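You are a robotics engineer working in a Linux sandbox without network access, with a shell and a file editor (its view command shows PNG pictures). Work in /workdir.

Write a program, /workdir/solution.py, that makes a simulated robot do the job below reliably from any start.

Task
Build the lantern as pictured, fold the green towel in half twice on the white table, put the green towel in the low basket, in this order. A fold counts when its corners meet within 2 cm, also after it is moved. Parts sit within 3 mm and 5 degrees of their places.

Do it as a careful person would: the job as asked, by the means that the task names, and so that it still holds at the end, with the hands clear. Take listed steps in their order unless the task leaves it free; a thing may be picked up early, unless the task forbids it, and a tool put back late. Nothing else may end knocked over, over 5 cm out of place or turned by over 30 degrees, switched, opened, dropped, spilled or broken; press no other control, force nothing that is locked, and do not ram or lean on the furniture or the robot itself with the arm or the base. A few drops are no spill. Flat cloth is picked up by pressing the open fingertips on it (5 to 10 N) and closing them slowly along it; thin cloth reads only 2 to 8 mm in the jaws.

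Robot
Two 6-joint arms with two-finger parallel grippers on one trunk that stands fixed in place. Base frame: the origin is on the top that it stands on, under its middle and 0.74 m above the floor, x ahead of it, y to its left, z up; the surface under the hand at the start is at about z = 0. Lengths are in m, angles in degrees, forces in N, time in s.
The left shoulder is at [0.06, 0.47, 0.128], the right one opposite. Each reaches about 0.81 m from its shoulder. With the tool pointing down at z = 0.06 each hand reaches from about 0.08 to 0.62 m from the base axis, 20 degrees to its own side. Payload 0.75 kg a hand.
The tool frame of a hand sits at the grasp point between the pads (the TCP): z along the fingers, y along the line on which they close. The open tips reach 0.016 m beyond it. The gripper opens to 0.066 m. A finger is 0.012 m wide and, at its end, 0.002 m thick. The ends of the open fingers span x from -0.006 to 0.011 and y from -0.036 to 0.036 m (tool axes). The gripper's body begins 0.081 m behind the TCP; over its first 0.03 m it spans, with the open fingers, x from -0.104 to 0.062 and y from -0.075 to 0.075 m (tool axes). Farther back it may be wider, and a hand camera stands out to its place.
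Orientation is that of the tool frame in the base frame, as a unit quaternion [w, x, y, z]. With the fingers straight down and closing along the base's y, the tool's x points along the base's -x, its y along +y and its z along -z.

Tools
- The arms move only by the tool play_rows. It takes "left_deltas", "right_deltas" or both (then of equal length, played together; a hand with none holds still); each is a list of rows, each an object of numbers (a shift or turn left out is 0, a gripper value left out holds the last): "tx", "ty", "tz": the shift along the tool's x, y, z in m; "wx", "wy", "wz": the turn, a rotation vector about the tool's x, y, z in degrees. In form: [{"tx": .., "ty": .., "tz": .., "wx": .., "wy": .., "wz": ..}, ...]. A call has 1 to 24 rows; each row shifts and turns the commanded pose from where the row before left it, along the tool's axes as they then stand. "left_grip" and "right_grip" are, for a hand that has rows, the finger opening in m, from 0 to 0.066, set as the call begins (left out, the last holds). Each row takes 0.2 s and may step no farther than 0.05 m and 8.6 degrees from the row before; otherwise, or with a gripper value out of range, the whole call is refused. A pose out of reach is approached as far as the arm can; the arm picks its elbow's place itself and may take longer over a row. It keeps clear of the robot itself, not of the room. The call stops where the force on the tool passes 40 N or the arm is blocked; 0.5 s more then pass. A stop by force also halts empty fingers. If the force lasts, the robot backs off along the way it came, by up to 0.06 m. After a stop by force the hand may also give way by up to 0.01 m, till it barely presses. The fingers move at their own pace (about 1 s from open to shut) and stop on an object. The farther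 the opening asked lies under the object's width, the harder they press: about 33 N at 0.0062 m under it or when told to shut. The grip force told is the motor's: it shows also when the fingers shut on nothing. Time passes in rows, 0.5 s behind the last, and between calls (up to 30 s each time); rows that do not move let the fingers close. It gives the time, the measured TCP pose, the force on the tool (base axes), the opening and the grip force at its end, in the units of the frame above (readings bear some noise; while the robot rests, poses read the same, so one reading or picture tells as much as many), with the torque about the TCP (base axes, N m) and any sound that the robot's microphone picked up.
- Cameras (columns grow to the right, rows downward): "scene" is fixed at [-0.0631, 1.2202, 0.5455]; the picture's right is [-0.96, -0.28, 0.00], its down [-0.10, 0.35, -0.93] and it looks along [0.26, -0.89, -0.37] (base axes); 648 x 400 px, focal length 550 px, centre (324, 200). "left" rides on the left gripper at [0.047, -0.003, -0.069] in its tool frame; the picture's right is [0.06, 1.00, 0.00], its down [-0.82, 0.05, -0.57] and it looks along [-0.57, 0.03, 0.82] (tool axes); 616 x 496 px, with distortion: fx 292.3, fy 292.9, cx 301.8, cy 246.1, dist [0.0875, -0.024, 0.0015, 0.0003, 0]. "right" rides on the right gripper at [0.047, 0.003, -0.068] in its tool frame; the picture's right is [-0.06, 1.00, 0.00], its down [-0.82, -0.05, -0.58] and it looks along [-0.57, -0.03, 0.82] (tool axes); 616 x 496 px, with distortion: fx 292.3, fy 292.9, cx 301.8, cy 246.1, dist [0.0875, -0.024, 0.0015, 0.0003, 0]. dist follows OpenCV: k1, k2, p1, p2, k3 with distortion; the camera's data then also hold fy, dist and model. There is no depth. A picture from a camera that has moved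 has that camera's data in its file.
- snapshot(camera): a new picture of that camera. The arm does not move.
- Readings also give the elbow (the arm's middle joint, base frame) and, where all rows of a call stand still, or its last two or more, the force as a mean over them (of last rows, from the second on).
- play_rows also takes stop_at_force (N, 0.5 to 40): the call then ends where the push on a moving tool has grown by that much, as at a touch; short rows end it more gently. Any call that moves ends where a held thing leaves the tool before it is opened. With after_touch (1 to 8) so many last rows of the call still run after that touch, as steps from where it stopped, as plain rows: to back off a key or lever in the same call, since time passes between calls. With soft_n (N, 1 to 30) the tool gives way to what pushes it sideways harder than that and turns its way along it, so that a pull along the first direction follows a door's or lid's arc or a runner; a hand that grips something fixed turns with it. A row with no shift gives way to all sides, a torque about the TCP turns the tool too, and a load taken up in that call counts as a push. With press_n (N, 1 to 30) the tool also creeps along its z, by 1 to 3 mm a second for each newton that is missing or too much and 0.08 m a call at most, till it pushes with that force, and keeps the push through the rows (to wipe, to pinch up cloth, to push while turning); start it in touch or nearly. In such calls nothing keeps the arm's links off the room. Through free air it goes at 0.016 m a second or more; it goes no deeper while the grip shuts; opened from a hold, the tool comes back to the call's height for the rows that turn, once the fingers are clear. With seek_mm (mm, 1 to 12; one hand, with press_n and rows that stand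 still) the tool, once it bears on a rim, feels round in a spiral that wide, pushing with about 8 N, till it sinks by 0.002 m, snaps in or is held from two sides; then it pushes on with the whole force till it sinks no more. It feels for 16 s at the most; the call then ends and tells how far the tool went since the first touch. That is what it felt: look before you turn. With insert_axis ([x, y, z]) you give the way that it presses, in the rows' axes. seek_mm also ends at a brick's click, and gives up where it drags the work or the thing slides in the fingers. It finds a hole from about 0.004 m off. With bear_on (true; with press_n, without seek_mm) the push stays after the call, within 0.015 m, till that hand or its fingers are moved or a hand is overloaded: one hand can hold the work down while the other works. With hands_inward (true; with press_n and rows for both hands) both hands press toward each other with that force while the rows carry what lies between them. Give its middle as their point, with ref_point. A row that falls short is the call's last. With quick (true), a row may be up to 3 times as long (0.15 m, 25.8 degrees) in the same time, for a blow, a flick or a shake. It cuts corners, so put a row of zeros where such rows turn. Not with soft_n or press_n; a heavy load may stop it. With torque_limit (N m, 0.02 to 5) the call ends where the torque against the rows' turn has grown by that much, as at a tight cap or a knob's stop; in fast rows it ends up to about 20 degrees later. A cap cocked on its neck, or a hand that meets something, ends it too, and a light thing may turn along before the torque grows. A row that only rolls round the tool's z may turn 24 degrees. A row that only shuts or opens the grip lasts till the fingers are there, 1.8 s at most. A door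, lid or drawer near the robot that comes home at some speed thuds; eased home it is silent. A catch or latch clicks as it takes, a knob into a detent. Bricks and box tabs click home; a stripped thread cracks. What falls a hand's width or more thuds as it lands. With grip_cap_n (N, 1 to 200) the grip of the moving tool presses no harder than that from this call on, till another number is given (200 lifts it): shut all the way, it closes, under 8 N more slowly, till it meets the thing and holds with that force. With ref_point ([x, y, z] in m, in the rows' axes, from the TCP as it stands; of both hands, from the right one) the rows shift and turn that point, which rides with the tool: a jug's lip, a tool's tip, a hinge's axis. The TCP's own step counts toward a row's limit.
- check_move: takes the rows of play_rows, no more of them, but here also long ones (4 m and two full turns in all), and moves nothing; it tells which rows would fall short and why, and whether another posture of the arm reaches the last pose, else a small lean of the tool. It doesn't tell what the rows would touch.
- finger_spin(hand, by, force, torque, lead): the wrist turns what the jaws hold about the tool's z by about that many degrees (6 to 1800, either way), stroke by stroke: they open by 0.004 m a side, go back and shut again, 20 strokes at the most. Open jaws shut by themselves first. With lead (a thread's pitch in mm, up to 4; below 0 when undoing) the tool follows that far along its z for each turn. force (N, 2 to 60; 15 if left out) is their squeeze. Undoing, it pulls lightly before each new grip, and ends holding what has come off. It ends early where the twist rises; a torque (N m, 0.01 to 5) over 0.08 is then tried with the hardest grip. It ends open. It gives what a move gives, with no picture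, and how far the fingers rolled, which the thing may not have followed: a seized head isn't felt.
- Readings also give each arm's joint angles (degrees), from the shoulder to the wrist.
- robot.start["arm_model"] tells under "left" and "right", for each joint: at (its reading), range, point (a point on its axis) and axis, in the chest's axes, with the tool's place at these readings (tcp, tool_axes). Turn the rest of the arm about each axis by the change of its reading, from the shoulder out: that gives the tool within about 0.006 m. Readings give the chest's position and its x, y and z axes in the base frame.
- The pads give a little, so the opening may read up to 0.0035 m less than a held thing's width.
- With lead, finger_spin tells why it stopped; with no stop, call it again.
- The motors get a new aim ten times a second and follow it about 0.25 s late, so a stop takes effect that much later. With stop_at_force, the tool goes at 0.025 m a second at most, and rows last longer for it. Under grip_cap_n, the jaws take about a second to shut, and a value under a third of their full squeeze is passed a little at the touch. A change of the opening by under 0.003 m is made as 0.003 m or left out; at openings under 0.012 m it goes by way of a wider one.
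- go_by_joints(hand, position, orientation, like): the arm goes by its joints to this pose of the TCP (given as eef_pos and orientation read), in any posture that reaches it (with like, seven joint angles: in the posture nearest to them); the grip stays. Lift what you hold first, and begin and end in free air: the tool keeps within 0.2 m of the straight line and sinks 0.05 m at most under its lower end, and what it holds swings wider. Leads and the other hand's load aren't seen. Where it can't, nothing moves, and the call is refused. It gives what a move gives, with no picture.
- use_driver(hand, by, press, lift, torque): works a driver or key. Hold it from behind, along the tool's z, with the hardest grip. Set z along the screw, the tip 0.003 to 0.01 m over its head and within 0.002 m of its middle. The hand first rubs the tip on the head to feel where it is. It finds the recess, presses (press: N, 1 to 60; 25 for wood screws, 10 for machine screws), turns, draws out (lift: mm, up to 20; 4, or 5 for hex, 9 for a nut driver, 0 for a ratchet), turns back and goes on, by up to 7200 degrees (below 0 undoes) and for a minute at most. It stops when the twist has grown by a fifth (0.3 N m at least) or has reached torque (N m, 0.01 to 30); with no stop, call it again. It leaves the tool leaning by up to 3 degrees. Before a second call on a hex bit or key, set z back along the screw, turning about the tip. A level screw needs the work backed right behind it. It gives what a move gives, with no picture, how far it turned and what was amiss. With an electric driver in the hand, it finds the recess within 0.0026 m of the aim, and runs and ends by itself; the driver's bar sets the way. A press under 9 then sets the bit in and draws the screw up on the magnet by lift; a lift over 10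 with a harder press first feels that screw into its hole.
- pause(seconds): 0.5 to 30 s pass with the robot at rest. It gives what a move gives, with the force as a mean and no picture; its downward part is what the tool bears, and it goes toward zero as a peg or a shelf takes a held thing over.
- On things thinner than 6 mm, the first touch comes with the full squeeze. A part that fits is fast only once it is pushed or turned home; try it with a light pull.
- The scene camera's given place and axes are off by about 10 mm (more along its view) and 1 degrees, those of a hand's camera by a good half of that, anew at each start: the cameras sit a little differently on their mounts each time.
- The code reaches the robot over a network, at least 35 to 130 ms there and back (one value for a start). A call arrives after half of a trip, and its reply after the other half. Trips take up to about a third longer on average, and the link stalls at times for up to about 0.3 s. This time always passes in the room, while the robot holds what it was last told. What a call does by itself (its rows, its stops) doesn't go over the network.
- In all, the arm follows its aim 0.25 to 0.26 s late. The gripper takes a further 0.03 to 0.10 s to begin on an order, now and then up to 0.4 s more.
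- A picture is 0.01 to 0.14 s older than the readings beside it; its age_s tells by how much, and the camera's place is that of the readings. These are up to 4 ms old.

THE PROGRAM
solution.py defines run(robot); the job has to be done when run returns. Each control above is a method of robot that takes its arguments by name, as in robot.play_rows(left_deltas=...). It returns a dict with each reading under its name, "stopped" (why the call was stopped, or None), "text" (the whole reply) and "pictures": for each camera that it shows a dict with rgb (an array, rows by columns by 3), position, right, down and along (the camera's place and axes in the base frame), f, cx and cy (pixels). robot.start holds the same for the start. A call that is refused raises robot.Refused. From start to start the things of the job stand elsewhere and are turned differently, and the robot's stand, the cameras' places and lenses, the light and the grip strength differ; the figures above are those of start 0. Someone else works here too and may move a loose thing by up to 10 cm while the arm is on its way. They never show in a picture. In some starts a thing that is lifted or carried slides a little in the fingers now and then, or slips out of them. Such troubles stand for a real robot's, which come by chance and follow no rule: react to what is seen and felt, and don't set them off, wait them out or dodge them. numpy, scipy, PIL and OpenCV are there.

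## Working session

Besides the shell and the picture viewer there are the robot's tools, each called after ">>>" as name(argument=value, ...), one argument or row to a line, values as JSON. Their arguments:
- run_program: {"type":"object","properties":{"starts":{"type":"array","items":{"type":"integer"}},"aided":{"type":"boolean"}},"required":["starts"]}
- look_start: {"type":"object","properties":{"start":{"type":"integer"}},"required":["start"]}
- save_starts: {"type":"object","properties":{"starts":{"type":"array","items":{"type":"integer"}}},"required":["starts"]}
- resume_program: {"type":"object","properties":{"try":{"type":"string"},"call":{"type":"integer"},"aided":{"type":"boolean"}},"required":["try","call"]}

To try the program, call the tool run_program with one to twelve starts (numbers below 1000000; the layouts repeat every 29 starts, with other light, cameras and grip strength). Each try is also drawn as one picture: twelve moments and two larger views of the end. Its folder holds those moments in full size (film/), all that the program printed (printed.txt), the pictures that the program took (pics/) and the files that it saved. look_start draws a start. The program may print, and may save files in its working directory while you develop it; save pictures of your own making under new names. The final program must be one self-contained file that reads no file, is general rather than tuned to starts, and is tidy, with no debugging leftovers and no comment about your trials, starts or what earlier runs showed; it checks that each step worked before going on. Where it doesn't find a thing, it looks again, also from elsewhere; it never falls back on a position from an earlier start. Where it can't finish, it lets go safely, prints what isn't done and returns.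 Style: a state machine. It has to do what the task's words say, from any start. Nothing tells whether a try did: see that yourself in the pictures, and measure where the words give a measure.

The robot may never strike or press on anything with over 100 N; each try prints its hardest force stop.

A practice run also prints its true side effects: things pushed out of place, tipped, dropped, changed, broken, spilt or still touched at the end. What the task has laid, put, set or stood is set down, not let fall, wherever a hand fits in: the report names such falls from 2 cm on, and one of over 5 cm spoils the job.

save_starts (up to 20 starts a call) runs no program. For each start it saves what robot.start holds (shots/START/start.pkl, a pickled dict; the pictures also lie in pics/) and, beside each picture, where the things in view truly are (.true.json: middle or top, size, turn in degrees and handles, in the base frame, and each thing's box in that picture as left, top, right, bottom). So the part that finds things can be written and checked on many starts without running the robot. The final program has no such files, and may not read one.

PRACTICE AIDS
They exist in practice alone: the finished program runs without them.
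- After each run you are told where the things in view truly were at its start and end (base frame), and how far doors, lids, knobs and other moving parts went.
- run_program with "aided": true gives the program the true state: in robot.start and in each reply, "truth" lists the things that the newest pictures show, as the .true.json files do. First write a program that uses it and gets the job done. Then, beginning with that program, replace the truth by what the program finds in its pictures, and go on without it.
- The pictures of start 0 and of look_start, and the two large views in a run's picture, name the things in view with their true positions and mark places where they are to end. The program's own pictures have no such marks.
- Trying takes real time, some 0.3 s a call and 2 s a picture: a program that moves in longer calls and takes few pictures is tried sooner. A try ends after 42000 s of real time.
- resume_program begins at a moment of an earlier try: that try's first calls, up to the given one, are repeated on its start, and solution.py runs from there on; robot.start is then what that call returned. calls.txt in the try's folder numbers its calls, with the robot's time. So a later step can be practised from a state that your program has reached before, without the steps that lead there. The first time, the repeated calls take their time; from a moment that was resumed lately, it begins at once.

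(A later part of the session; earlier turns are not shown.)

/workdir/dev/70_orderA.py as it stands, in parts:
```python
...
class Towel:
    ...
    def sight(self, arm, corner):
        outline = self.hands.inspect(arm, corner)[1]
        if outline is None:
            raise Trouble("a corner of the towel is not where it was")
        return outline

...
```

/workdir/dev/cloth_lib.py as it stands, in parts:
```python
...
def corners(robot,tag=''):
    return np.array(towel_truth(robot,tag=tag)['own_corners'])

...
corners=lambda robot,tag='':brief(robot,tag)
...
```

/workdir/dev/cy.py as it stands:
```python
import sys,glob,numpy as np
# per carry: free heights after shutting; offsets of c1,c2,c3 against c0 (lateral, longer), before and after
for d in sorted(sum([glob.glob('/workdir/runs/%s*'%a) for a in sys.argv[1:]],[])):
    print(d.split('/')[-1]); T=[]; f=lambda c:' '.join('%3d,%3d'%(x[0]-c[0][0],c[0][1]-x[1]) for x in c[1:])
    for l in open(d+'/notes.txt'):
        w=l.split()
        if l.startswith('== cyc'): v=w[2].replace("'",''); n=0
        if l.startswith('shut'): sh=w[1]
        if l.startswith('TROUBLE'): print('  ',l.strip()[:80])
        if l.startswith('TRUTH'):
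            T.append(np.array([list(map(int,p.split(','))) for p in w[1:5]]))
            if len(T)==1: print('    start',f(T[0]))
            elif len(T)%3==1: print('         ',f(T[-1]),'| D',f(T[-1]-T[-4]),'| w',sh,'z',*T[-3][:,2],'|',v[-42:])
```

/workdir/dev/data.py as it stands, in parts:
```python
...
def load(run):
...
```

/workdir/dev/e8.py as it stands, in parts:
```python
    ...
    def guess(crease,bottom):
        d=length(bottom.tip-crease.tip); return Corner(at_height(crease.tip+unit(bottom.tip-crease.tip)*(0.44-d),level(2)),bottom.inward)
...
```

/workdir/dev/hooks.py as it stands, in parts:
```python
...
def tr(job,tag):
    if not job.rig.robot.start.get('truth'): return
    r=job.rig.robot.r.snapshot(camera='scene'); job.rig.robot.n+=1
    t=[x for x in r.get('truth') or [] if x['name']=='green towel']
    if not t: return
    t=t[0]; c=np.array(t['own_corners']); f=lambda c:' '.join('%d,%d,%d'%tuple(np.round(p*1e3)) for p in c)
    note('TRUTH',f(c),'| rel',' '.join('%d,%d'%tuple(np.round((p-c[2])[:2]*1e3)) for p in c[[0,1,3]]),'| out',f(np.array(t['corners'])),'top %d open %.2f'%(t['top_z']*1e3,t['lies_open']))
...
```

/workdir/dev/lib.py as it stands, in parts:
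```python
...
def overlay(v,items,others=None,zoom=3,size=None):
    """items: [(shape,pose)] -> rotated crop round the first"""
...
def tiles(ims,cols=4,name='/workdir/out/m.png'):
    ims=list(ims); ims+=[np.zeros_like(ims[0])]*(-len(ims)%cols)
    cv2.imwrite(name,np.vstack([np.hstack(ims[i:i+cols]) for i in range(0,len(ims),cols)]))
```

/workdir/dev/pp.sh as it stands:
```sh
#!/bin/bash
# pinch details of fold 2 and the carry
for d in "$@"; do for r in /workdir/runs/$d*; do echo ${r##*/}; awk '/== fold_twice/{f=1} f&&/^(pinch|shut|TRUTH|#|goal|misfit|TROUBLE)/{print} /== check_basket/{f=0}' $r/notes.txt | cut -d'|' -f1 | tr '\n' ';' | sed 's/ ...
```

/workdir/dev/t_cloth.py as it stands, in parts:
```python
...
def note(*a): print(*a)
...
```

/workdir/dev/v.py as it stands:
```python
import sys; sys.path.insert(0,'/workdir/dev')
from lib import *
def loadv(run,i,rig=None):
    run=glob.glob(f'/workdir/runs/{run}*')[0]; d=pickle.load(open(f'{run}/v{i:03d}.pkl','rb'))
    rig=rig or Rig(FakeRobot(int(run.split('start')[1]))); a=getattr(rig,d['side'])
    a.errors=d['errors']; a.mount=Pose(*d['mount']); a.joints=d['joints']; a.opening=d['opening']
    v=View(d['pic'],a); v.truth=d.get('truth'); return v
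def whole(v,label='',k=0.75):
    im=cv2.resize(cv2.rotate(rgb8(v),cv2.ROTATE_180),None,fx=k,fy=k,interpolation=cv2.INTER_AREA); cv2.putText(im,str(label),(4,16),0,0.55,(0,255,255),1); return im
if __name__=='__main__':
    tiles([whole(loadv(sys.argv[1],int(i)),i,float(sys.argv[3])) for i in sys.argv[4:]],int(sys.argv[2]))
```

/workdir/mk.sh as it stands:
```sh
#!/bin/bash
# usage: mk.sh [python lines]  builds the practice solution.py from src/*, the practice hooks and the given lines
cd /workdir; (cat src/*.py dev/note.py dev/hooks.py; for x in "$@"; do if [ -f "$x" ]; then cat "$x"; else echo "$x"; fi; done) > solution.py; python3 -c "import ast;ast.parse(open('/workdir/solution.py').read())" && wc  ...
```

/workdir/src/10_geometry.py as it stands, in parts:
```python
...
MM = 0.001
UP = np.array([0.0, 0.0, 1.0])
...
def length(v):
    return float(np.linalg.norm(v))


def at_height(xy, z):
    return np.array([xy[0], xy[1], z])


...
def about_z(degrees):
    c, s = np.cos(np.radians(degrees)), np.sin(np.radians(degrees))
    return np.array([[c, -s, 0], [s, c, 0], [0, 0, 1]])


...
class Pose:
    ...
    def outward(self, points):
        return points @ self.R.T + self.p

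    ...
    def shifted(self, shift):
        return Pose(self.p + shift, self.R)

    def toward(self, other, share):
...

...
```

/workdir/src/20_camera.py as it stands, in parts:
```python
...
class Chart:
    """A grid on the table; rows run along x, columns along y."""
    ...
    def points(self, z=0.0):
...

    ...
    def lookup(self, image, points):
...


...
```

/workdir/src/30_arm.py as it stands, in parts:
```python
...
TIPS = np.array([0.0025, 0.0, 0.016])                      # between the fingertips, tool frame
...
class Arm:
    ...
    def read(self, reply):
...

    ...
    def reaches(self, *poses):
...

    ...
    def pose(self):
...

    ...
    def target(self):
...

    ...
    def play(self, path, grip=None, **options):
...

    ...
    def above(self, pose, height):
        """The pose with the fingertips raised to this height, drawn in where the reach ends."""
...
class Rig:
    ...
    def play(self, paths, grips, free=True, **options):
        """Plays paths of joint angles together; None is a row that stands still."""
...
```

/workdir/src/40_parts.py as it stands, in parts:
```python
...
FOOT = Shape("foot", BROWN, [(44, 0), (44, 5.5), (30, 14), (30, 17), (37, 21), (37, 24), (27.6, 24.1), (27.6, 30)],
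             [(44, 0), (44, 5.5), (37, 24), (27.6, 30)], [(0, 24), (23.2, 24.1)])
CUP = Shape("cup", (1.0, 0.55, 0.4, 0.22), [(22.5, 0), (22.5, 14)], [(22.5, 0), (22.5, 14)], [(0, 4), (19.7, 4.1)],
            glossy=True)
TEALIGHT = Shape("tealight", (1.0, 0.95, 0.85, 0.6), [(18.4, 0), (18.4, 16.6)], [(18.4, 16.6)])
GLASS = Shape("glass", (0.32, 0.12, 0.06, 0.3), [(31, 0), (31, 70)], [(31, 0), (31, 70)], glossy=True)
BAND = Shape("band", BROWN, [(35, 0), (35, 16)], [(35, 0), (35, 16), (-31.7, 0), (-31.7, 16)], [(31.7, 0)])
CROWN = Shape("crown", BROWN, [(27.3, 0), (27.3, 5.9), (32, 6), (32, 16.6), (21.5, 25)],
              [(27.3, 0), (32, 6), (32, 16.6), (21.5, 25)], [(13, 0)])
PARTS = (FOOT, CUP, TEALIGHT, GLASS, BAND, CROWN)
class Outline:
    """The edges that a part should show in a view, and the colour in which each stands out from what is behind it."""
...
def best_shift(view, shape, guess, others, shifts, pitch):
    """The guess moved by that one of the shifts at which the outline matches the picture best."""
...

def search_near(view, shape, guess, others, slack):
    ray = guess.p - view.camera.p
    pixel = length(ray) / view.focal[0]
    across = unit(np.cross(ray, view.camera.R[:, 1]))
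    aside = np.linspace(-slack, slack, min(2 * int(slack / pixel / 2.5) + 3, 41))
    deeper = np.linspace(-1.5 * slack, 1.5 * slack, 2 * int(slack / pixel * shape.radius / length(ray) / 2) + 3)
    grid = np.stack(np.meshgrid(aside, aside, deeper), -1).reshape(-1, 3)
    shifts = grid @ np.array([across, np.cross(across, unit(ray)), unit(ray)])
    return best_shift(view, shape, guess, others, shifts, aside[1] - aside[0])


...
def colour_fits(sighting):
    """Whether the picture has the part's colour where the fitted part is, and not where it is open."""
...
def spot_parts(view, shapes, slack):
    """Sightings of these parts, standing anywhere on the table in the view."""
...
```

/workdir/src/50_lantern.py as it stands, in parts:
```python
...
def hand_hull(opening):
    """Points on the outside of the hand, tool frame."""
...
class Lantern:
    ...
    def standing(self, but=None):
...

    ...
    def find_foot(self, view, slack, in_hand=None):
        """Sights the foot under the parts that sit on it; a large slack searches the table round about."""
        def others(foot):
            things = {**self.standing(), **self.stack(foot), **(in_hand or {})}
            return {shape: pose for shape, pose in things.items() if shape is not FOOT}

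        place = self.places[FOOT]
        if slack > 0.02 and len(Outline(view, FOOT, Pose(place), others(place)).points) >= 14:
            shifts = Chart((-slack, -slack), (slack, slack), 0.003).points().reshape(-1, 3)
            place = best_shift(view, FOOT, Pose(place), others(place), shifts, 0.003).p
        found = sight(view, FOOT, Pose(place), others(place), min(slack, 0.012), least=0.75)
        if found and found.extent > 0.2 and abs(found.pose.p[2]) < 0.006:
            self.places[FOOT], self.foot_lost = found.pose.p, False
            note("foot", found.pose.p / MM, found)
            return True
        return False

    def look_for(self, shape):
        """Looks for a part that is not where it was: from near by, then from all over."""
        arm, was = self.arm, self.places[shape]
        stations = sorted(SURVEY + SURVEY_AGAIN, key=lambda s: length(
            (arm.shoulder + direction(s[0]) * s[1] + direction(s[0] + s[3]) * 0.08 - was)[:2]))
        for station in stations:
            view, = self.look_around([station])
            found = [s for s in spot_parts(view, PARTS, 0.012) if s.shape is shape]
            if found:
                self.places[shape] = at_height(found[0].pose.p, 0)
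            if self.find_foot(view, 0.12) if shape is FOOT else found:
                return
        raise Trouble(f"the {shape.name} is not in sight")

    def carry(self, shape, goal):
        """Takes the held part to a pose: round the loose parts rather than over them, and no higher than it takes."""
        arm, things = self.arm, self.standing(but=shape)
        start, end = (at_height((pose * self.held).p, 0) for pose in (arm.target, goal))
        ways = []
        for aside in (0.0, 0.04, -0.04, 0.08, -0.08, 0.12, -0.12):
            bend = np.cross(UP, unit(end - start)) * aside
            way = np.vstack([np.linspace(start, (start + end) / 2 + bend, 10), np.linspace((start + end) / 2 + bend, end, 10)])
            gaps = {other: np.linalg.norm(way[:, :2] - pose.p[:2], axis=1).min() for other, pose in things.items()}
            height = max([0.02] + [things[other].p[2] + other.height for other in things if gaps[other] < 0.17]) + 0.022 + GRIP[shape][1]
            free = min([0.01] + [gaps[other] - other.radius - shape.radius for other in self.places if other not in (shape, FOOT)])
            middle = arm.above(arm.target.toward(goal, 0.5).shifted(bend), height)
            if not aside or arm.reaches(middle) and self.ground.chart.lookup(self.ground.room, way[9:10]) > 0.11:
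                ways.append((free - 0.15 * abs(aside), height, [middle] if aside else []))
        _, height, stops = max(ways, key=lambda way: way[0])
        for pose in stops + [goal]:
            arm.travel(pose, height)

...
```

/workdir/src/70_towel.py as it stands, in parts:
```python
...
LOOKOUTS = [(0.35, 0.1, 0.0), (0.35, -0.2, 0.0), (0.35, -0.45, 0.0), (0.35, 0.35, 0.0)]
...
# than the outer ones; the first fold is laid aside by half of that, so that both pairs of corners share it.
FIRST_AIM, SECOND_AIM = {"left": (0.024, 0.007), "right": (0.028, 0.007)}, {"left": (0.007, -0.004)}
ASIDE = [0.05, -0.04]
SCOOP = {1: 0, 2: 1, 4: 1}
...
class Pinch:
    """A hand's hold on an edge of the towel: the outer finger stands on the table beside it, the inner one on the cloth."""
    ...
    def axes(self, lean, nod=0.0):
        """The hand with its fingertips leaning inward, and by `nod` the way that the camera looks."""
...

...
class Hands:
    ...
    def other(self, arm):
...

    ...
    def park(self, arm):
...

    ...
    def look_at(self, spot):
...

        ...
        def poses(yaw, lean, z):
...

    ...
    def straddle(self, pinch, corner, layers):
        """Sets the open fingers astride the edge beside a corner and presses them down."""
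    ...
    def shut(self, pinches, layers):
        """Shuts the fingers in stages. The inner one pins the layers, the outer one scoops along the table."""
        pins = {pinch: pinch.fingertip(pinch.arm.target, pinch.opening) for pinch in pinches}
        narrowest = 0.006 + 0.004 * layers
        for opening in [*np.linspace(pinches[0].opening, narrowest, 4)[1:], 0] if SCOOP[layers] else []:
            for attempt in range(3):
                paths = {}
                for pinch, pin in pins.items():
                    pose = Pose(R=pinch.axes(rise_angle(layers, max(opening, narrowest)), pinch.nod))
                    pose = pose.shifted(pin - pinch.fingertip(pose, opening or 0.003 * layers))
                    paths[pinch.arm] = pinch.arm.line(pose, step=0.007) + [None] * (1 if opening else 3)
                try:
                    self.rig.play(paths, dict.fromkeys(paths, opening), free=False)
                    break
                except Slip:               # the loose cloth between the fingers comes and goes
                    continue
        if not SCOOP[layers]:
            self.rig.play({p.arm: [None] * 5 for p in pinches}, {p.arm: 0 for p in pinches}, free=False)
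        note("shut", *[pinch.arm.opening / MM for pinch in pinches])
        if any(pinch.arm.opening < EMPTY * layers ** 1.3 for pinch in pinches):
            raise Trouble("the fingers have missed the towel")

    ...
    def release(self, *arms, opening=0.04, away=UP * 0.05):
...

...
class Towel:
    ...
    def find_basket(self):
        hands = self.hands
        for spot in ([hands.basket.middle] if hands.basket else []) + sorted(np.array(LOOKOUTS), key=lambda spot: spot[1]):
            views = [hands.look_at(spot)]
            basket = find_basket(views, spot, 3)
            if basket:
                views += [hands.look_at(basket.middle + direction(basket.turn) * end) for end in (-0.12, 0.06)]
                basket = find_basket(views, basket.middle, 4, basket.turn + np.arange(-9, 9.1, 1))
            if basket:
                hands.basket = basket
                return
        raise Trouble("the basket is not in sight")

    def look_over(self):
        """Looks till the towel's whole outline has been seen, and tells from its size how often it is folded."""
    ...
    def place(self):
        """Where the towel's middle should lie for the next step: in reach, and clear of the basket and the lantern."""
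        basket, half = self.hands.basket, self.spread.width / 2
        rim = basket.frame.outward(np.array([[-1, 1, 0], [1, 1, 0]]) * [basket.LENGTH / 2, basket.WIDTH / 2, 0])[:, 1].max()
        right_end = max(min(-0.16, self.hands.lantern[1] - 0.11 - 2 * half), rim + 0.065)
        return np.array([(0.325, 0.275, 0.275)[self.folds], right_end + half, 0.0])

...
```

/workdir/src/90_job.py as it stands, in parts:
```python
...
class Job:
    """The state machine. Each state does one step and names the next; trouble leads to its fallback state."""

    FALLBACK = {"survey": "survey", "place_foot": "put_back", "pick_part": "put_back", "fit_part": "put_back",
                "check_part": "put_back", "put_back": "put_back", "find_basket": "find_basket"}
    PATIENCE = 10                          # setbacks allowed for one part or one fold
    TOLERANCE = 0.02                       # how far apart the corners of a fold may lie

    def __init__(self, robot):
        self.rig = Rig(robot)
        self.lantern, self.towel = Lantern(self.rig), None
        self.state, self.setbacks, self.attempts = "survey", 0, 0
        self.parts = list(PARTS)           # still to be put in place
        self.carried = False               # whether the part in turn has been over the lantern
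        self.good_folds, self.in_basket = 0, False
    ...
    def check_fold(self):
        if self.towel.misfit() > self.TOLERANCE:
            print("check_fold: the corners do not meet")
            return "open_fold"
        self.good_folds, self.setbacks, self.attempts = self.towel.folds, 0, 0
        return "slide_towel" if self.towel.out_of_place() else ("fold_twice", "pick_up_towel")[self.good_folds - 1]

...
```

```bash
cd /workdir; sed -n 82,88p runs/086_start144/notes.txt;  python3 dev/v.py 086_start144 4 0.55 35 36 37 38 39 40 41 42
```

```text
== pick_part call 102 real 199
# 35
pick glass -9.2 0 [397.1 385.3   0.1] [1.00 1.00]
# 36
# 37
# 38
# 39
```

View /workdir/out/m.png

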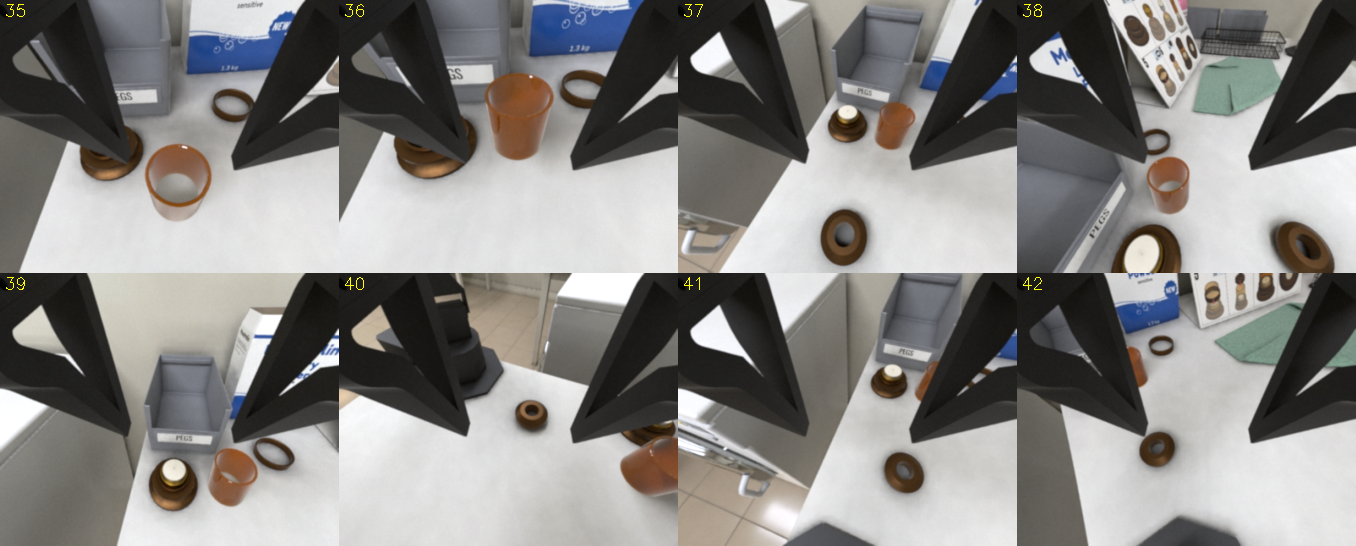

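```bash
cd /workdir; cat > /tmp/b.py <<'E'
import sys; sys.path.insert(0,'/workdir/dev')
from v import *
import lib
lib.note=lambda *a:print(*a)
_s=lib.sight
def s(view,shape,guess,*a,**k):
    k['least']=0.1
    r=_s(view,shape,guess,*a,**k)
    if shape is GLASS: print('  try',guess.p*1e3, r and (r.pose.p*1e3,round(r.match,2),round(r.extent,2),colour_fits(r)))
    return r
lib.sight=s
for i in (36,37,38,39):
    v=loadv('086_start144',i); print(i,[(s.shape.name,s.pose.p*1e3) for s in lib.spot_parts(v,PARTS,0.012)])
    s(v,GLASS,Pose([0.47,0.385,0]),slack=0.02)
E
python3 /tmp/b.py
```

```text
  try [434.27 465.93   0.  ] (array([437.32, 454.14,  37.86]), np.float64(0.41), np.float64(0.2), False)
36 [('foot', array([466.88, 471.24,   0.4 ]))]
  try [470. 385.   0.] (array([467.36, 378.13,  -0.45]), np.float64(0.57), np.float64(0.57), np.True_)
  try [477.29 377.77   0.  ] (array([469.35, 378.1 ,  -1.95]), np.float64(0.67), np.float64(0.67), np.True_)
  try [446.04 463.26   0.  ] (array([444.1 , 462.3 ,  17.25]), np.float64(0.28), np.float64(0.28), np.False_)
  try [270.28 406.44   0.  ] (array([271.  , 407.32, -45.11]), np.float64(1.0), np.float64(1.0), np.False_)
37 [('glass', array([469.35, 378.1 ,  -1.95])), ('crown', array([271.65, 407.81,  -0.06]))]
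  try [470. 385.   0.] (array([469.19, 378.08,  -1.78]), np.float64(0.66), np.float64(0.66), np.True_)
  try [529.01 274.55   0.  ] (array([542.  , 259.6 , -14.56]), np.float64(0.37), np.float64(0.23), np.False_)
  try [473.64 352.07   0.  ] (array([472.79, 349.28, -38.92]), np.float64(0.37), np.float64(0.37), np.True_)
  try [460.42 473.88   0.  ] (array([450.14, 481.16,  14.36]), np.float64(0.91), np.float64(0.46), np.False_)
  try [283.25 417.13   0.  ] (array([275.22, 412.77, -43.74]), np.float64(0.54), np.float64(0.34), np.False_)
38 [('band', array([540.59, 271.89,   1.87])), ('crown', array([270.24, 409.22,   0.44]))]
  try [470. 385.   0.] (array([466.42, 379.08,  -0.68]), np.float64(0.8), np.float64(0.8), np.True_)
  try [453.96 471.52   0.  ] (array([426.54, 471.51,  21.47]), np.float64(0.34), np.float64(0.34), np.False_)
39 []
  try [470. 385.   0.] (array([467.72, 377.94,  -0.54]), np.float64(0.78), np.float64(0.78), np.True_)
```

```bash
cd /workdir; cat > /tmp/b.py <<'E'
import sys; sys.path.insert(0,'/workdir/dev')
from v import *
import lib
lib.note=lambda *a:print(*a)
ims=[]
for i in (36,37,38,39):
    v=loadv('086_start144',i)
    shifts=Chart((-0.12,-0.12),(0.12,0.12),0.003).points().reshape(-1,3)
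    g=best_shift(v,GLASS,Pose([0.397,0.385,0]),{},shifts,0.003)
    r=sight(v,GLASS,g,slack=0.012,least=0.1); print(g.p*1e3,r.pose.p*1e3,r.match,r.extent,colour_fits(r))
    ims.append(cv2.resize(overlay(v,[(GLASS,r.pose)]),(300,300)))
tiles(ims)
E
python3 /tmp/b.py
```

```text
[466. 379.   0.] [467.36 378.12  -0.45] 0.5771812080536913 0.5771812080536913 True
[469. 379.   0.] [469.19 378.1   -1.8 ] 0.6333333333333333 0.6333333333333333 True
[466. 379.   0.] [466.42 379.07  -0.71] 0.7905405405405406 0.7905405405405406 True
[466. 379.   0.] [467.71 377.93  -0.53] 0.7837837837837838 0.7837837837837838 True
```

View /workdir/out/m.png

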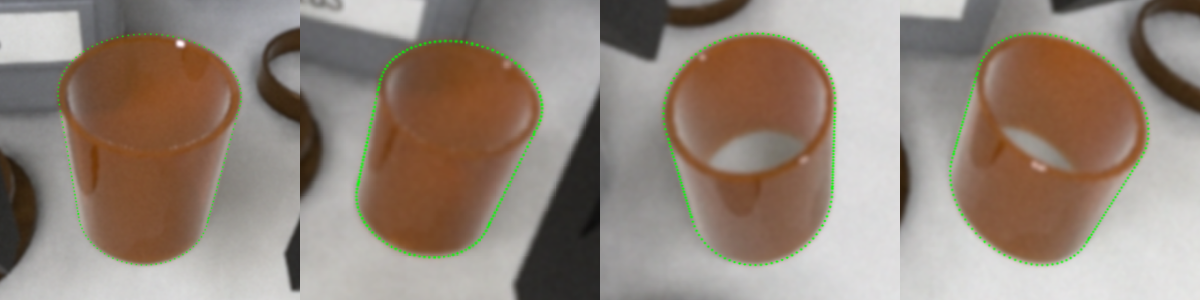

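```bash
cd /workdir; ls -t dev | head -50 | tr '\n' ' '; echo; for r in 078 079 080 081 082 083 084 085 087 088; do python3 dev/cy.py $r 2>/dev/null | cut -c1-150; done
```

```text
cyc.py st.py f1.py cy.py pp.sh hooks.py lt.py hs.py x.py gm.py r068.py t.sh 90_orderA.py 70_orderA.py xb.py m.sh x1.py from031.py t_basket.py old_70.py old_60.py e10.py carry.py e9.py relay.py t_roll.py sc.py e8.py e7.py e6.py e5.py vc.py e4.py e2.py mosaic.py e3.py all.sh tw.py e1.py t_cloth.py t_zoom.py t_chart.py exp_tv.py t_cup.py t_cal2.py t_cal.py t_tea2.py t_tea.py vv.py t_col.py 
078_start130
    start   5,  8   7,-433  29,-444
079_start130
    start   5,  8   5,  7   9, -1
            7,  6   5,  7   7, -1 | D   2, -2   0,  0  -2,  0 | w 13.3 z 6 17 24 50 | 056,stages:((0.042,19),(0.028,29),(0,35))}
            3,  8   1,  9   0,  3 | D  -4,  2  -4,  2  -7,  4 | w 12.9 z 17 19 26 52 | 056,stages:((0.042,19),(0.028,29),(0,35))}
           54,148  48,146  47,140 | D  51,140  47,137  47,137 | w 9.0 z 5 16 28 53 | {opening:0.05}
           59,188  48,180  46,172 | D   5, 40   0, 34  -1, 32 | w 9.4 z 3 3 30 45 | {opening:0.05}
080_start133
    start   3, 11   9, 18  17,  3
           11, 15  18, 24  25,  0 | D   8,  4   9,  6   8, -3 | w 11.7 z 4 3 17 41 | 056,stages:((0.042,19),(0.028,29),(0,35))}
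           58,145  76,161  79,145 | D  47,130  58,137  54,145 | w 9.1 z 3 3 18 40 | 056,stages:((0.042,19),(0.028,29),(0,35))}
   TROUBLE a corner of the towel is not where it was
081_start133
    start   3, 11   9, 18  17,  3
            1, 14   9, 13   7, -5 | D  -2,  3   0, -5 -10, -8 | w 10.2 z 14 19 24 45 | :((0.046,19),(0.028,33),(0.02,40),(0,40))}
          -10,  9   1,  7  -3,-13 | D -11, -5  -8, -6 -10, -8 | w 11.4 z 11 17 26 50 | :((0.046,19),(0.028,33),(0.02,40),(0,40))}
082_start130
    start   5,  8   5,  7   9, -1
            4, 13   4, 12  -1,  4 | D  -1,  5  -1,  5 -10,  5 | w 11.7 z 7 22 43 53 | :((0.046,19),(0.028,31),(0.02,38),(0,38))}
   TROUBLE stopped in row 3 (right hand): the held thing left the tool
083_start133
    start   3, 12  10,-434  16,-419
084_start130
    start   4,  8   5,-440  29,-443
085_start133
    start   3, 12  11, 21  20,  4
           -2, 11   7, 19  10,  0 | D  -5, -1  -4, -2 -10, -4 | w 11.8 z 3 9 8 47 | {aside:-0.07}
           -9,  3   1, 12   1,-10 | D  -7, -8  -6, -7  -9,-10 | w 11.9 z 3 8 22 47 | {aside:-0.07}
           -9, 30   0, 51  -3, 30 | D   0, 27  -1, 39  -4, 40 | w 12.0 z 3 11 14 42 | {aside:-0.1}
          -17, 50  -4, 74 -15, 51 | D  -8, 20  -4, 23 -12, 21 | w 12.6 z 3 4 3 24 | {aside:-0.1}
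           -1,135   1,178 -13,163 | D  16, 85   5,104   2,112 | w 8.0 z 3 6 12 18 | {aside:-0.07}
            2,144   2,178 -11,163 | D   3,  9   1,  0   2,  0 | w 13.9 z 20 3 3 10 | {aside:-0.1}
087_start130
    start   5,  8   5,  7   9, -1
           -2, 15  -1, 12  -4,  0 | D  -7,  7  -6,  5 -13,  1 | w 12.5 z 6 11 30 45 | {o:58,a:22}
           -4, 10  -4,  6 -10, -9 | D  -2, -5  -3, -6  -6, -9 | w 10.9 z 17 12 37 45 | {o:58,a:22,l:30,z:35,draw:45}
           -7,  6 -11, -1 -19,-20 | D  -3, -4  -7, -7  -9,-11 | w 9.7 z 12 13 34 42 | {o:58,a:22}
           -7, 27 -16, 13 -26, -8 | D   0, 21  -5, 14  -7, 12 | w 9.4 z 16 18 47 38 | {o:58,a:22,l:30,z:35,draw:45}
           -8, 21 -17,  6 -27,-16 | D  -1, -6  -1, -7  -1, -8 | w 9.4 z 12 14 36 33 | {o:58,a:22}
          -14, 21 -25,  1 -36,-22 | D  -6,  0  -8, -5  -9, -6 | w 10.9 z 22 13 36 34 | {o:58,a:22,l:30,z:35,draw:45}
088_start130
    start   5,  8   5,  7   9, -1
          -123,130 -132,184 -124,177 | D -128,122 -137,177 -133,178 | w 12.9 z 3 4 11 26 | {o:62,a:40,ridge:22,F_:14}
   TROUBLE stopped in row 2 (right hand): the held thing left the tool
```

```bash
cd /workdir; for f in e5 e6 e7 e8 e9 e10 carry relay x1 xb x; do echo "--$f: $(grep -h '^def \|^#' dev/$f.py | head -5 | tr '\n' ' ' | cut -c1-220)"; done; cat runs/085_start133/calls.txt | tail -3 | cut -c1-200; ls runs/085_start133/film | head -3; grep -l -i "spatula\|wedge" dev/* runs/*/solution.py | head
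```

```text
--e5: def PATCH(job,T,L,R,mark): 
--e6: def PATCH(job,T,L,R,mark): 
--e7: def PATCH(job,T,L,R,mark): 
--e8: def relay(job,T,L,R,tops,bottoms,bias,spread=0.0,apex=0.19,end=(0.0,0.02)): def PATCH(job,T,L,R,mark): 
--e9: def PATCH(job,T,L,R,mark): 
--e10: def PATCH(job,T,L,R,mark): 
--carry: def straddle(job,T,a,k,inset,below=0.002,opening=OPEN): def watch(job,L,R,drop=0.12,place=(0.25,0.12,0.2)): def lay(job,T,L,R,c,i,inset,mid,turn,D=0.27,bias=0.01,endz=0.025): def edge_axes(inward,lean,side=1): def edge_p
--relay: def relay(job,T,L,R,tops,bottoms,bias,spread=0.0,apex=0.19,end=(0.0,0.02)): def fold2(job,T,L,R,got,goals,spin,pitch,bias=0.01,apex=0.125,end=(0.0,0.035),held=0.013): def sideviews(job,T,L,R,goals): def hangfold(job,T,L,
--x1: def settle(arm,pose,opening=None): def sink(arm,height): def profile(arm,place,R,top=0.012,lagmax=0.003): def trial(job,arm,corner,inset,opening,overs,surface=None): def PATCH(job): 
--xb: def mark(job,tag): def unfold(job,i): def slide_to(job,x,y,tol=0.012): def leaned(inward,lean,yaw): return turned(direction(inward-90)*lean)@hand_axes(yaw) def pinch(job,jobs,layers,opening,margin=0.005,press=0.003,lean=
--x: def side(job,spot): def PATCH(job): 
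523 884.3 s play_rows
524 885.9 s play_rows
525 886.0 s snapshot
00_563s.png
01_616s.png
02_660s.png
```

```bash
cd /workdir; dev/pp.sh 086_start145 086_start149 086_start146 086_start155 | cut -c1-330; grep STOPPED runs/086_*/notes.txt | cut -c1-260
```

```text
086_start145
# 85; off -0.4 a 51.0 side 36.1 [-1.9 1.9 8.9];TROUBLE stopped in row 2 (left hand): the force on the tool passed its limit at 40 N (the readings are from after the stop);
     199,-164,3 198,-171,18 203,273,16 206,267,3 ;
     199,-164,3 198,-171,18 192,280,9 193,286,3 ;# 86;# 87;# 88; off 0.5 a 51.8 side 36.7 [ 0. -0.5 1.3];TROUBLE stopped in row 4 (left hand): the force on the tool passed its limit at 49 N (the readings are from after the stop);
     199,-162,3 198,-169,18 198,269,26 201,265,3 ;
     199,-162,3 198,-169,18 193,281,10 192,288,3 ;# 89;# 90;# 91; off 1.0 a 50.3 side 35.2 [-2.8 1.6 1.8];shut 6.6;
     199,-162,3 198,-169,18 196,260,35 211,260,3 ;# 92;goal left [-2. -7.];
     199,-164,3 197,-171,12 196,-163,21 194,-151,24 ;# 93;# 94;# 95;misfit left [-4. 24.] [-4. 22.];# 96; off 3.9 a 61.9 side -49.8 [ 0.1 0.5 11.1];shut 10.2;
     215,-134,14 213,-148,11 204,-142,50 202,-134,49 ;
     213,-52,337 211,-66,345 203,-45,375 201,-36,370 ;# 97;# 98;
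     268,-395,31 253,-393,38 274,-382,70 284,-388,67 ;
     261,-395,12 228,-389,10 237,-388,32 254,-387,40 ;
086_start149
# 88; off -0.0 a 48.9 side 65.9 [-1.1 2. 14.4];shut 9.6;
     196,-161,3 201,-166,6 205,283,7 218,288,3 ;# 89;goal left [ 5. -3.];
     195,-162,3 200,-167,6 202,-162,17 201,-149,22 ;# 90;# 91;# 92;misfit left [ 4. 19.] [-0.1 20.1];# 93; off 0.9 a 61.7 side -66.9 [ 0.2 -1.1 7. ];shut 11.5;
     212,-125,7 213,-138,6 213,-145,28 211,-120,62 ;
     215,-57,330 216,-66,333 214,-61,353 211,-26,373 ;# 94;# 95;
     343,-401,32 336,-402,33 347,-408,65 372,-406,73 ;
     302,-420,7 300,-402,11 308,-405,26 324,-399,29 ;
086_start146
# 80; off 0.1 a 50.1 side 50.6 [-0.6 0.6 9.1];shut 10.4;
     198,-167,3 198,-172,8 198,272,25 216,276,3 ;# 81;goal left [-1. -2.];
     198,-167,3 198,-173,8 196,-165,18 198,-154,22 ;# 82;# 83;# 84;misfit left [ 0. 22.] [-1. 22.];# 85; off 6.0 a 62.6 side -64.2 [-1.4 -1.6 6.4];shut 12.6;
     233,-147,3 226,-160,16 210,-152,34 207,-124,55 ;
     218,-66,330 215,-76,344 204,-61,362 205,-26,371 ;# 86;# 87;
     235,-417,31 241,-406,48 263,-397,66 278,-400,64 ;
     214,-405,7 204,-399,9 223,-392,19 230,-393,24 ;
086_start155
# 80; off 2.0 a 49.6 side 35.6 [ 0.2 -0.8 -1.1];shut 9.2;
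     198,-89,3 202,-91,8 204,340,13 212,339,3 ;# 81;goal left [-0. -3.];
     198,-89,3 202,-92,8 200,-90,17 195,-75,20 ;# 82;# 83;# 84;misfit left [-6. 17.] [-10. 25.];# 85; off 0.8 a 60.9 side -66.1 [-0.8 -2.5 9.8];shut 13.6;
     226,-67,3 224,-76,11 213,-75,37 201,-61,46 ;
     216,16,322 215,6,329 205,10,350 193,35,364 ;# 86;# 87;# 88;
     233,-204,26 235,-204,44 256,-195,66 260,-190,69 ;
     226,-198,7 214,-195,11 223,-190,20 230,-184,23 ;
runs/086_start143/notes.txt:STOPPED 347 stopped in row 4 (left hand): the held thing left the tool; the commanded pose is now the measured one
runs/086_start145/notes.txt:STOPPED 343 stopped in row 2 (left hand): the force on the tool passed its limit at 40 N (the readings are from after the stop); the commanded pose is now the measured one
runs/086_start145/notes.txt:STOPPED 366 stopped in row 4 (left hand): the force on the tool passed its limit at 49 N (the readings are from after the stop); the commanded pose is now the measured one
runs/086_start147/notes.txt:STOPPED 366 stopped in row 4 (right hand): the held thing left the tool; the commanded pose is now the measured one
runs/086_start149/notes.txt:STOPPED 130 stopped in row 5 (left hand): the held thing left the tool; the commanded pose is now the measured one
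runs/086_start149/notes.txt:STOPPED 351 stopped in row 2 (left hand): the held thing left the tool; the commanded pose is now the measured one
runs/086_start149/notes.txt:STOPPED 353 stopped in row 4 (left hand): the held thing left the tool; the commanded pose is now the measured one
runs/086_start155/notes.txt:STOPPED 121 stopped in row 1 (left hand): the held thing left the tool; the commanded pose is now the measured one
runs/086_start155/notes.txt:STOPPED 315 stopped in row 4 (left hand): the held thing left the tool; the commanded pose is now the measured one
runs/086_start171/notes.txt:STOPPED 449 stopped in row 4 (left hand): the held thing left the tool; the commanded pose is now the measured one
```

```bash
cd /workdir; cat > dev/moved.py <<'E'
import sys,glob,pickle,numpy as np
# when a named thing moved, by the truth of the saved views
for d in sorted(sum([glob.glob('/workdir/runs/%s*'%a) for a in sys.argv[2:]],[])):
    st={}; s=''
    for l in open(d+'/notes.txt'):
        if l.startswith('=='): s=l.split()[1]
        if l.startswith('# '): st[int(l.split()[1])]=s
    last=None; out=[]
    for f in sorted(glob.glob(d+'/v*.pkl')):
        i=int(f[-7:-4]); t=[x for x in pickle.load(open(f,'rb'))['truth'] or [] if sys.argv[1] in x['name'] and 'centre' in x]
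        if t:
            c=np.array(t[0]['centre'][:2])*1e3
            if last is None or np.abs(c-last).max()>1.1: out.append('%s%d:%s %d,%d'%('' if last is None else '(%d)'%prev,i,st[i],*c)); last=c
            prev=i
    print(d[-12:],' | '.join(out))
E
python3 dev/moved.py "low basket" 086_start155 086_start164 086_start171 086_start143; python3 dev/moved.py "bin" 086_start147 086_start150; grep -h "room\|^way\|slid" runs/086_start155/notes.txt | tr '\n' ';' | sed 's/  */ /g'
```

```text
086_start143 0:survey 377,-461
086_start155 0:survey 366,-256 | (85)86:lay_in_basket 367,-260
086_start164 0:survey 371,-259 | (94)95:lay_in_basket 372,-269
086_start171 0:survey 350,-254 | (95)96:open_fold 351,-276
086_start147 0:survey 650,460 | (0)1:survey 395,-660 | (4)5:survey 650,460 | (7)8:survey 395,-660 | (9)10:survey 650,460 | (16)17:place_foot 395,-660 | (19)20:place_foot 650,460 | (27)28:pick_part 395,-660 | (30)31:fit_part 650,460 | (45)46:fit_part 651,463 | (54)55:find_basket 395,-660 | (73)76:fold_once 651,463 | (78)79:look_at_towel 395,-660
086_start150 0:survey 395,-560 | (4)5:survey 650,560 | (6)7:survey 395,-560 | (11)12:survey 650,560 | (12)13:survey 395,-560 | (19)20:survey 650,560 | (26)27:place_foot 395,-560 | (29)30:place_foot 650,560 | (31)32:pick_part 395,-560 | (34)35:fit_part 650,560 | (50)51:pick_part 395,-560 | (51)52:pick_part 650,560 | (59)60:fit_part 650,564 | (69)70:find_basket 395,-560
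way left 0.0 180 0 0;room 197.3;way right 0.0 0 0 0;room -27.5;== slide_towel call 245 real 451;slid left 0 [243.8 229.6 0. ] [-35.4 71. 0. ] -5.9 [ 2.3 -3.6 3.5] [ 3.8 -5.3 5.6];room 54.8 104.5;room 24.7 189.1;room 179.0;room 63.1;room 141.0;room 183.8;room 183.1;room 203.5;room -49.1;
```

```bash
cd /workdir; awk '/^# 43$/{f=1} f{print} /^# 47$/{exit}' runs/086_start147/notes.txt | tr '\n' ';' | sed 's/  */ /g'; echo; awk '/^# 57$/{f=1} f{print} /^# 61$/{exit}' runs/086_start150/notes.txt | tr '\n' ';' | sed 's/  */ /g'; echo; grep -h -m1 "^foot" runs/08[6]_start*/notes.txt | cut -c1-26 | tr '\n' ' '; python3 dev/v.py 086_start147 3 0.55 44 45 46
```

```text
# 43;pick band -20.3 -10 [520.6 277.7 -0.4] [0.80 0.80];# 44;pick band -20.3 -10 [520.3 277.3 -1.6] [0.68 0.66];gripped 65.1 [ 1.3 -0.4 0.6] [ 3.2 -1. 4.5];# 45;held [-17.3 0.3 17. ] [-0.4 -0.2] [0.97 0.86] 65.1;== fit_part call 138 real 240;# 46;held [-18.5 0.3 16.8] [0.2 0.4] [0.94 0.80] 64.4;foot [445.7 482. -0.8] [1.00 0.54];# 47;
# 57;pick band -74.6 -10 [556.2 319.9 -0.4] [0.75 0.75];# 58;pick band -74.6 -10 [556.2 319.5 -0.4] [0.70 0.70];gripped 65.2 [-0. 0.6 0.1] [-9.2 3.1 -0.1];# 59;held [-17.2 0.3 16.8] [0.1 0.8] [0.99 0.88] 65.2;== fit_part call 170 real 286;# 60;held [-17.1 0.3 16.8] [-0.3 0.7] [0.95 0.68] 65.0;# 61;
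foot [434.6 459.   -0.6] [ foot [465.6 472.2   0.1] [ foot [430.2 452.2  -1.9] [ foot [330.9 429.   -0.8] [ foot [445.1 482.4  -1.2] [ foot [404.  418.5  -0.3] [ foot [330.8 429.    0.1] [ foot [460.  513.1  -1.1] [ foot [234.9 637.6  -0.3] [ foot [415.4 578.4  -0.3] [ foot [415.2 602.4  -1. ] [ foot [198.8 579.2  -0.3] [ 
```

View /workdir/out/m.png

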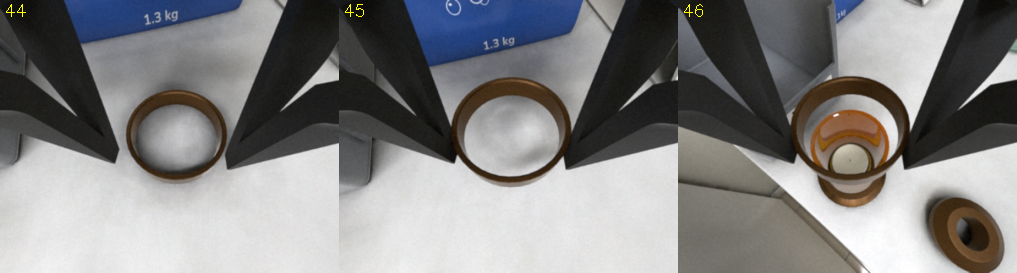

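```bash
cd /workdir; python3 - <<'E'
import re
def sub(f,a,b):
    s=open(f).read(); assert s.count(a)==1,(f,a,s.count(a)); open(f,'w').write(s.replace(a,b))
L='src/50_lantern.py'; T='src/70_towel.py'; J='src/90_job.py'; P='src/40_parts.py'
sub(P,'''def search_near(view,''','''def search_table(view, shape, guess, others, slack):
    if len(Outline(view, shape, guess, others).points) < 14:
        return guess
    return best_shift(view, shape, guess, others, Chart((-slack, -slack), (slack, slack), 0.003).points().reshape(-1, 3), 0.003)


def search_near(view,''')
sub(L,'''        if slack > 0.02 and len(Outline(view, FOOT, Pose(place), others(place)).points) >= 14:
            shifts = Chart((-slack, -slack), (slack, slack), 0.003).points().reshape(-1, 3)
            place = best_shift(view, FOOT, Pose(place), others(place), shifts, 0.003).p
''','''        if slack > 0.02:
            place = search_table(view, FOOT, Pose(place), others(place), slack).p
''')
sub(L,'''    def look_for(self, shape):''','''    def find_loose(self, view, shape):
        """Searches the table round the part's last place, away from the other parts."""
        others = self.standing(but=shape)
        found = sight(view, shape, search_table(view, shape, Pose(self.places[shape]), {}, 0.12), others, 0.006, least=0.55)
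        if not found or found.extent < 0.5 or abs(found.pose.p[2]) > 0.006 or not colour_fits(found):
            return False
        if any(length((found.pose.p - pose.p)[:2]) < 0.8 * (shape.radius + other.radius) for other, pose in others.items()):
            return False
        self.places[shape] = at_height(found.pose.p, 0)
        return True

    def look_for(self, shape):''')
sub(L,'''if shape is FOOT else found:''','''if shape is FOOT else found or self.find_loose(view, shape):''')
sub(L,'''            middle = arm.above(arm.target.toward(goal, 0.5).shifted(bend), height)
            if not aside or arm.reaches(middle) and self.ground.chart.lookup(self.ground.room, way[9:10]) > 0.11:
                ways.append((free - 0.15 * abs(aside), height, [middle] if aside else []))
''','''            poses = [arm.target.toward(goal, share).shifted(bend * (1 - abs(2 * share - 1))) for share in (0.25, 0.5, 0.75)]
            room = min(0.025, *(self.ground.chart.lookup(self.ground.room, pose.outward(hull)).min() for pose in poses))
            middle = arm.above(poses[1], height)
            if not aside or arm.reaches(middle):
                ways.append((free + room - 0.15 * abs(aside), height, [middle] if aside else []))
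''')
sub(L,"arm, things = self.arm, self.standing(but=shape)\n        start, end","arm, things, hull = self.arm, self.standing(but=shape), hand_hull(self.arm.opening)\n        start, end")
sub(L,"round the loose parts rather than over them, and no higher than it takes","round the other things rather than over them, and no higher than it takes")
sub(T,'''        hands = self.hands
        for spot in ([hands.basket.middle] if hands.basket else []) + sorted(np.array(LOOKOUTS), key=lambda spot: spot[1]):
            views = [hands.look_at(spot)]
''','''        hands, views = self.hands, []
        for spot in sorted(np.array(LOOKOUTS), key=lambda spot: spot[1]):
            views.append(hands.look_at(spot))
''')
sub(T,"rim + 0.065)","rim + 0.1)")
sub(T,'''{"left": (0.024, 0.007), "right": (0.028, 0.007)}, {"left": (0.007, -0.004)}''','''{"left": (0.024, 0.006), "right": (0.028, 0.011)}, {"left": (0.022, 0.0)}''')
sub(T,'''                    self.rig.play(paths, dict.fromkeys(paths, opening), free=False)
''','''                    self.rig.play(paths, dict.fromkeys(paths, opening), free=False)
                    note("stage", *[(a.opening / MM, a.force[2], (a.tips - a.target.outward(TIPS))[2] / MM) and "%.0f:F%.0f:h%.1f" % (a.opening / MM, a.force[2], (a.tips - a.target.outward(TIPS))[2] / MM) for a in paths])
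''')
sub(J,"TOLERANCE = 0.02                       # how far apart the corners of a fold may lie","TOLERANCE = {1: 0.02, 2: 0.025}        # how far apart the corners of each fold may seem to lie")
sub(J,"self.TOLERANCE:","self.TOLERANCE[self.towel.folds]:")
E
cat > dev/cyc.py <<'E'

# repeated carries on the table, then into the basket, with variants of the pinch and the release
def cyc(job,o=58,a=40,l=12,z=24,scoop=1,basket=False):
    T=job.towel; H=T.hands; arm=T.right
    T.look_over(); S=T.spread; H.park(T.left); job.y0=getattr(job,'y0',S.corners[0].tip[1]+0.125)
    p=Pinch(arm,S.turn+90,-90,-a*MM,o*MM); SCOOP[4]=scoop
    H.straddle(p,S.corners[0],4); H.shut([p],4)
    tr(job,'')
    H.carry({arm:[(at_height(arm.tips,h)+p.along*i,p.axes(le,p.nod),rows) for i,h,le,rows in ((0.025,0.065,30 if scoop else 12,5),(0.075,0.22,12,8),(0.075,0.33,12,4))]},3,free=True)
    F=Pose(np.array([0.272,job.y0,-0.004]),about_z(90)); q=Pinch(arm,90,-90,0,0); c=S.depth/2+p.aside
    if basket: F=H.basket.frame; q=Pinch(arm,H.basket.turn,-90,0,0); H.carry({arm:[(F.outward(np.array([0,0.13,0.33])),q.axes(12),16)]},0,free=True)
    H.carry({arm:[(F.outward(np.array([x,c*sh,h])),q.axes(le),rows) for x,sh,h,rows,le in (
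        (0.04,0.25,0.33,6,12),(0.13,0.25,0.235,7,12),(0.09,0.3,0.195,4,12),(0.01,0.5,0.115,6,12),(-0.08,0.75,max(0.04,z*MM+0.005),6,l),(-0.095-(z-24)*0.3*MM,0.75,z*MM,3,l))]},0)
    tr(job,'')
    H.release(arm,opening=0.05,away=UP*0.1)
    tr(job,'')
def cycles(job):
    tr(job,'')
    for v in VARIANTS:
        note('== cyc',str(v).replace(' ',''),'call',job.rig.robot.n,'real 0')
        try: cyc(job,**v)
        except Trouble as t: note('TROUBLE',t); break
def _pick(job): cycles(job); job.in_basket=True; return 'finish'
Job.pick_up_towel=_pick
E
cat > dev/cy.py <<'E'
import sys,glob,numpy as np
# per carry: offsets of c1,c2,c3 against c0 (lateral, longer), their change, the grip and the corners' heights in it
def rel(c,basket=False):
    d=(c[1:]-c[0])[:,:2]; return np.c_[-d[:,1],-d[:,0]] if basket else d*[1,-1]
def load(runs):
    for d in sorted(sum([glob.glob('/workdir/runs/%s*'%a) for a in runs],[])):
        T=[]; on=False; v=None
        for l in open(d+'/notes.txt'):
            w=l.split()
            if l.startswith('== pick_up_towel'): on=True
            if not on: continue
            if l.startswith('== cyc'): v=eval(w[2])
            if l.startswith('shut'): sh=float(w[1])
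            if l.startswith('TROUBLE'): print('  ',d[-3:],l.strip()[:80])
            if l.startswith('== finish'): break
            if l.startswith('TRUTH'):
                T.append(np.array([list(map(int,p.split(','))) for p in w[1:5]]))
                if len(T)%3==1 and len(T)>1: yield dict(run=d[-3:],n=len(T)//3,v=v,before=rel(T[-4]),after=rel(T[-1],v.get('basket')),w=sh,z=T[-3][:,2],z0=T[-1][0,2])
if __name__=='__main__':
    f=lambda c:' '.join('%d,%d'%tuple(x) for x in c)
    for r in load(sys.argv[1:]): print(r['run'],f(r['before']),'D',f(r['after']-r['before']),'w%.0f z'%r['w'],*r['z'],'|',*[k[0]+str(int(x)) for k,x in r['v'].items()])
E
./mk.sh dev/cyc.py "RESUME=('078_start130',378)" "VARIANTS=[dict(a=30,z=55),dict(a=30,z=55,l=35),dict(a=30,z=40,l=-15),dict(a=30,z=75,l=20,basket=1)]"; python3 - <<'E'
import sys; sys.path.insert(0,'/workdir/dev')
from v import *
import lib
lib.note=lambda *a:None
class L(Lantern):
    def __init__(s): s.fitted=[CUP,TEALIGHT]; s.places={FOOT:np.array([0.4656,0.472,0]),GLASS:np.array([0.397,0.385,0]),BAND:np.array([0.54,0.272,0]),CROWN:np.array([0.27,0.408,0])}
for i in range(36,57):
    l=L(); print(i,l.find_loose(loadv('086_start144',i),GLASS) and (l.places[GLASS]*1e3).round()[:2],end='; ')
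E
```

```text
2150 solution.py
36 [467. 378.]; 37 [469. 378.]; 38 [466. 379.]; 39 [468. 378.]; 40 False; 41 False; 42 False; 43 [466. 380.]; 44 False; 45 False; 46 False; 47 False; 48 False; 49 False; 50 False; 51 False; 52 False; 53 False; 54 False; 55 False; 56 False; 
```

>>> resume_program(
  try="078_start130",
  call=378,
  aided=true,
)

```text
start 130: the program ran to its end; ended at 803 s after 109 calls; force stops 0; side effects: none; picture: runs/089_start130/film.png
truly, at the start (base frame, m): lantern foot middle [0.416, 0.208, 0.015], turned -89.0 degrees; lantern cup middle [0.208, 0.188, 0.007], turned -88.0 degrees; lantern tealight middle [0.214, 0.041, 0.009], turned 145.0 degrees; lantern glass middle [0.154, 0.304, 0.035], turned 5.0 degrees; lantern band middle [0.316, 0.342, 0.008], turned 150.0 degrees; lantern crown middle [0.524, 0.315, 0.013], turned 101.0 degrees; green towel middle [0.388, -0.112, 0.004], its own corners [[0.251, -0.344, 0.003], [0.394, -0.221, 0.008], [0.509, 0.128, 0.003], [0.42, -0.054, 0.008]], 81% lying open; white table top [0.35, -0.1, 0.0], turned -90.0 degrees; leaflet middle [0.654, -0.117, 0.133], turned -86.0 degrees; low basket middle [0.405, -0.469, 0.034], turned -91.0 degrees; laundry powder box middle [0.7, 0.25, 0.118], turned -90.0 degrees
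truly, at the end (base frame, m): lantern foot middle [0.404, 0.434, 0.015], turned -57.0 degrees; lantern glass middle [0.404, 0.435, 0.059], turned 61.0 degrees; lantern band middle [0.405, 0.435, 0.032], turned 172.0 degrees; lantern crown middle [0.405, 0.435, 0.1], turned -137.0 degrees; green towel middle [0.347, -0.457, 0.017], its own corners [[0.227, -0.387, 0.02], [0.226, -0.408, 0.041], [0.241, -0.403, 0.024], [0.26, -0.396, 0.028]], 29% lying open; white table top [0.35, -0.1, 0.0], turned -90.0 degrees; low basket top [0.405, -0.469, 0.004], turned -91.0 degrees; low basket middle [0.405, -0.469, 0.034], turned -91.0 degrees; parts bin middle [0.395, -0.66, 0.063], turned -90.0 degrees; lid middle [0.7, -0.45, 0.249], turned -90.0 degrees; parts bin middle [0.65, 0.46, 0.063], turned -90.0 degrees; washing machine start button middle [0.213, 0.745, 0.021], slid to -0.0 (shut 0.0, open 0.002); fabric softener middle [0.7, -0.45, 0.132], turned -90.0 degrees; laundry powder box middle [0.7, 0.25, 0.118], turned -90.0 degrees
truly, parts that move: washing machine start button slides from 0 (shut) to 2 (open) mm: -0 at the start, -0 to -0 on the way, -0 at the end
Done.
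```

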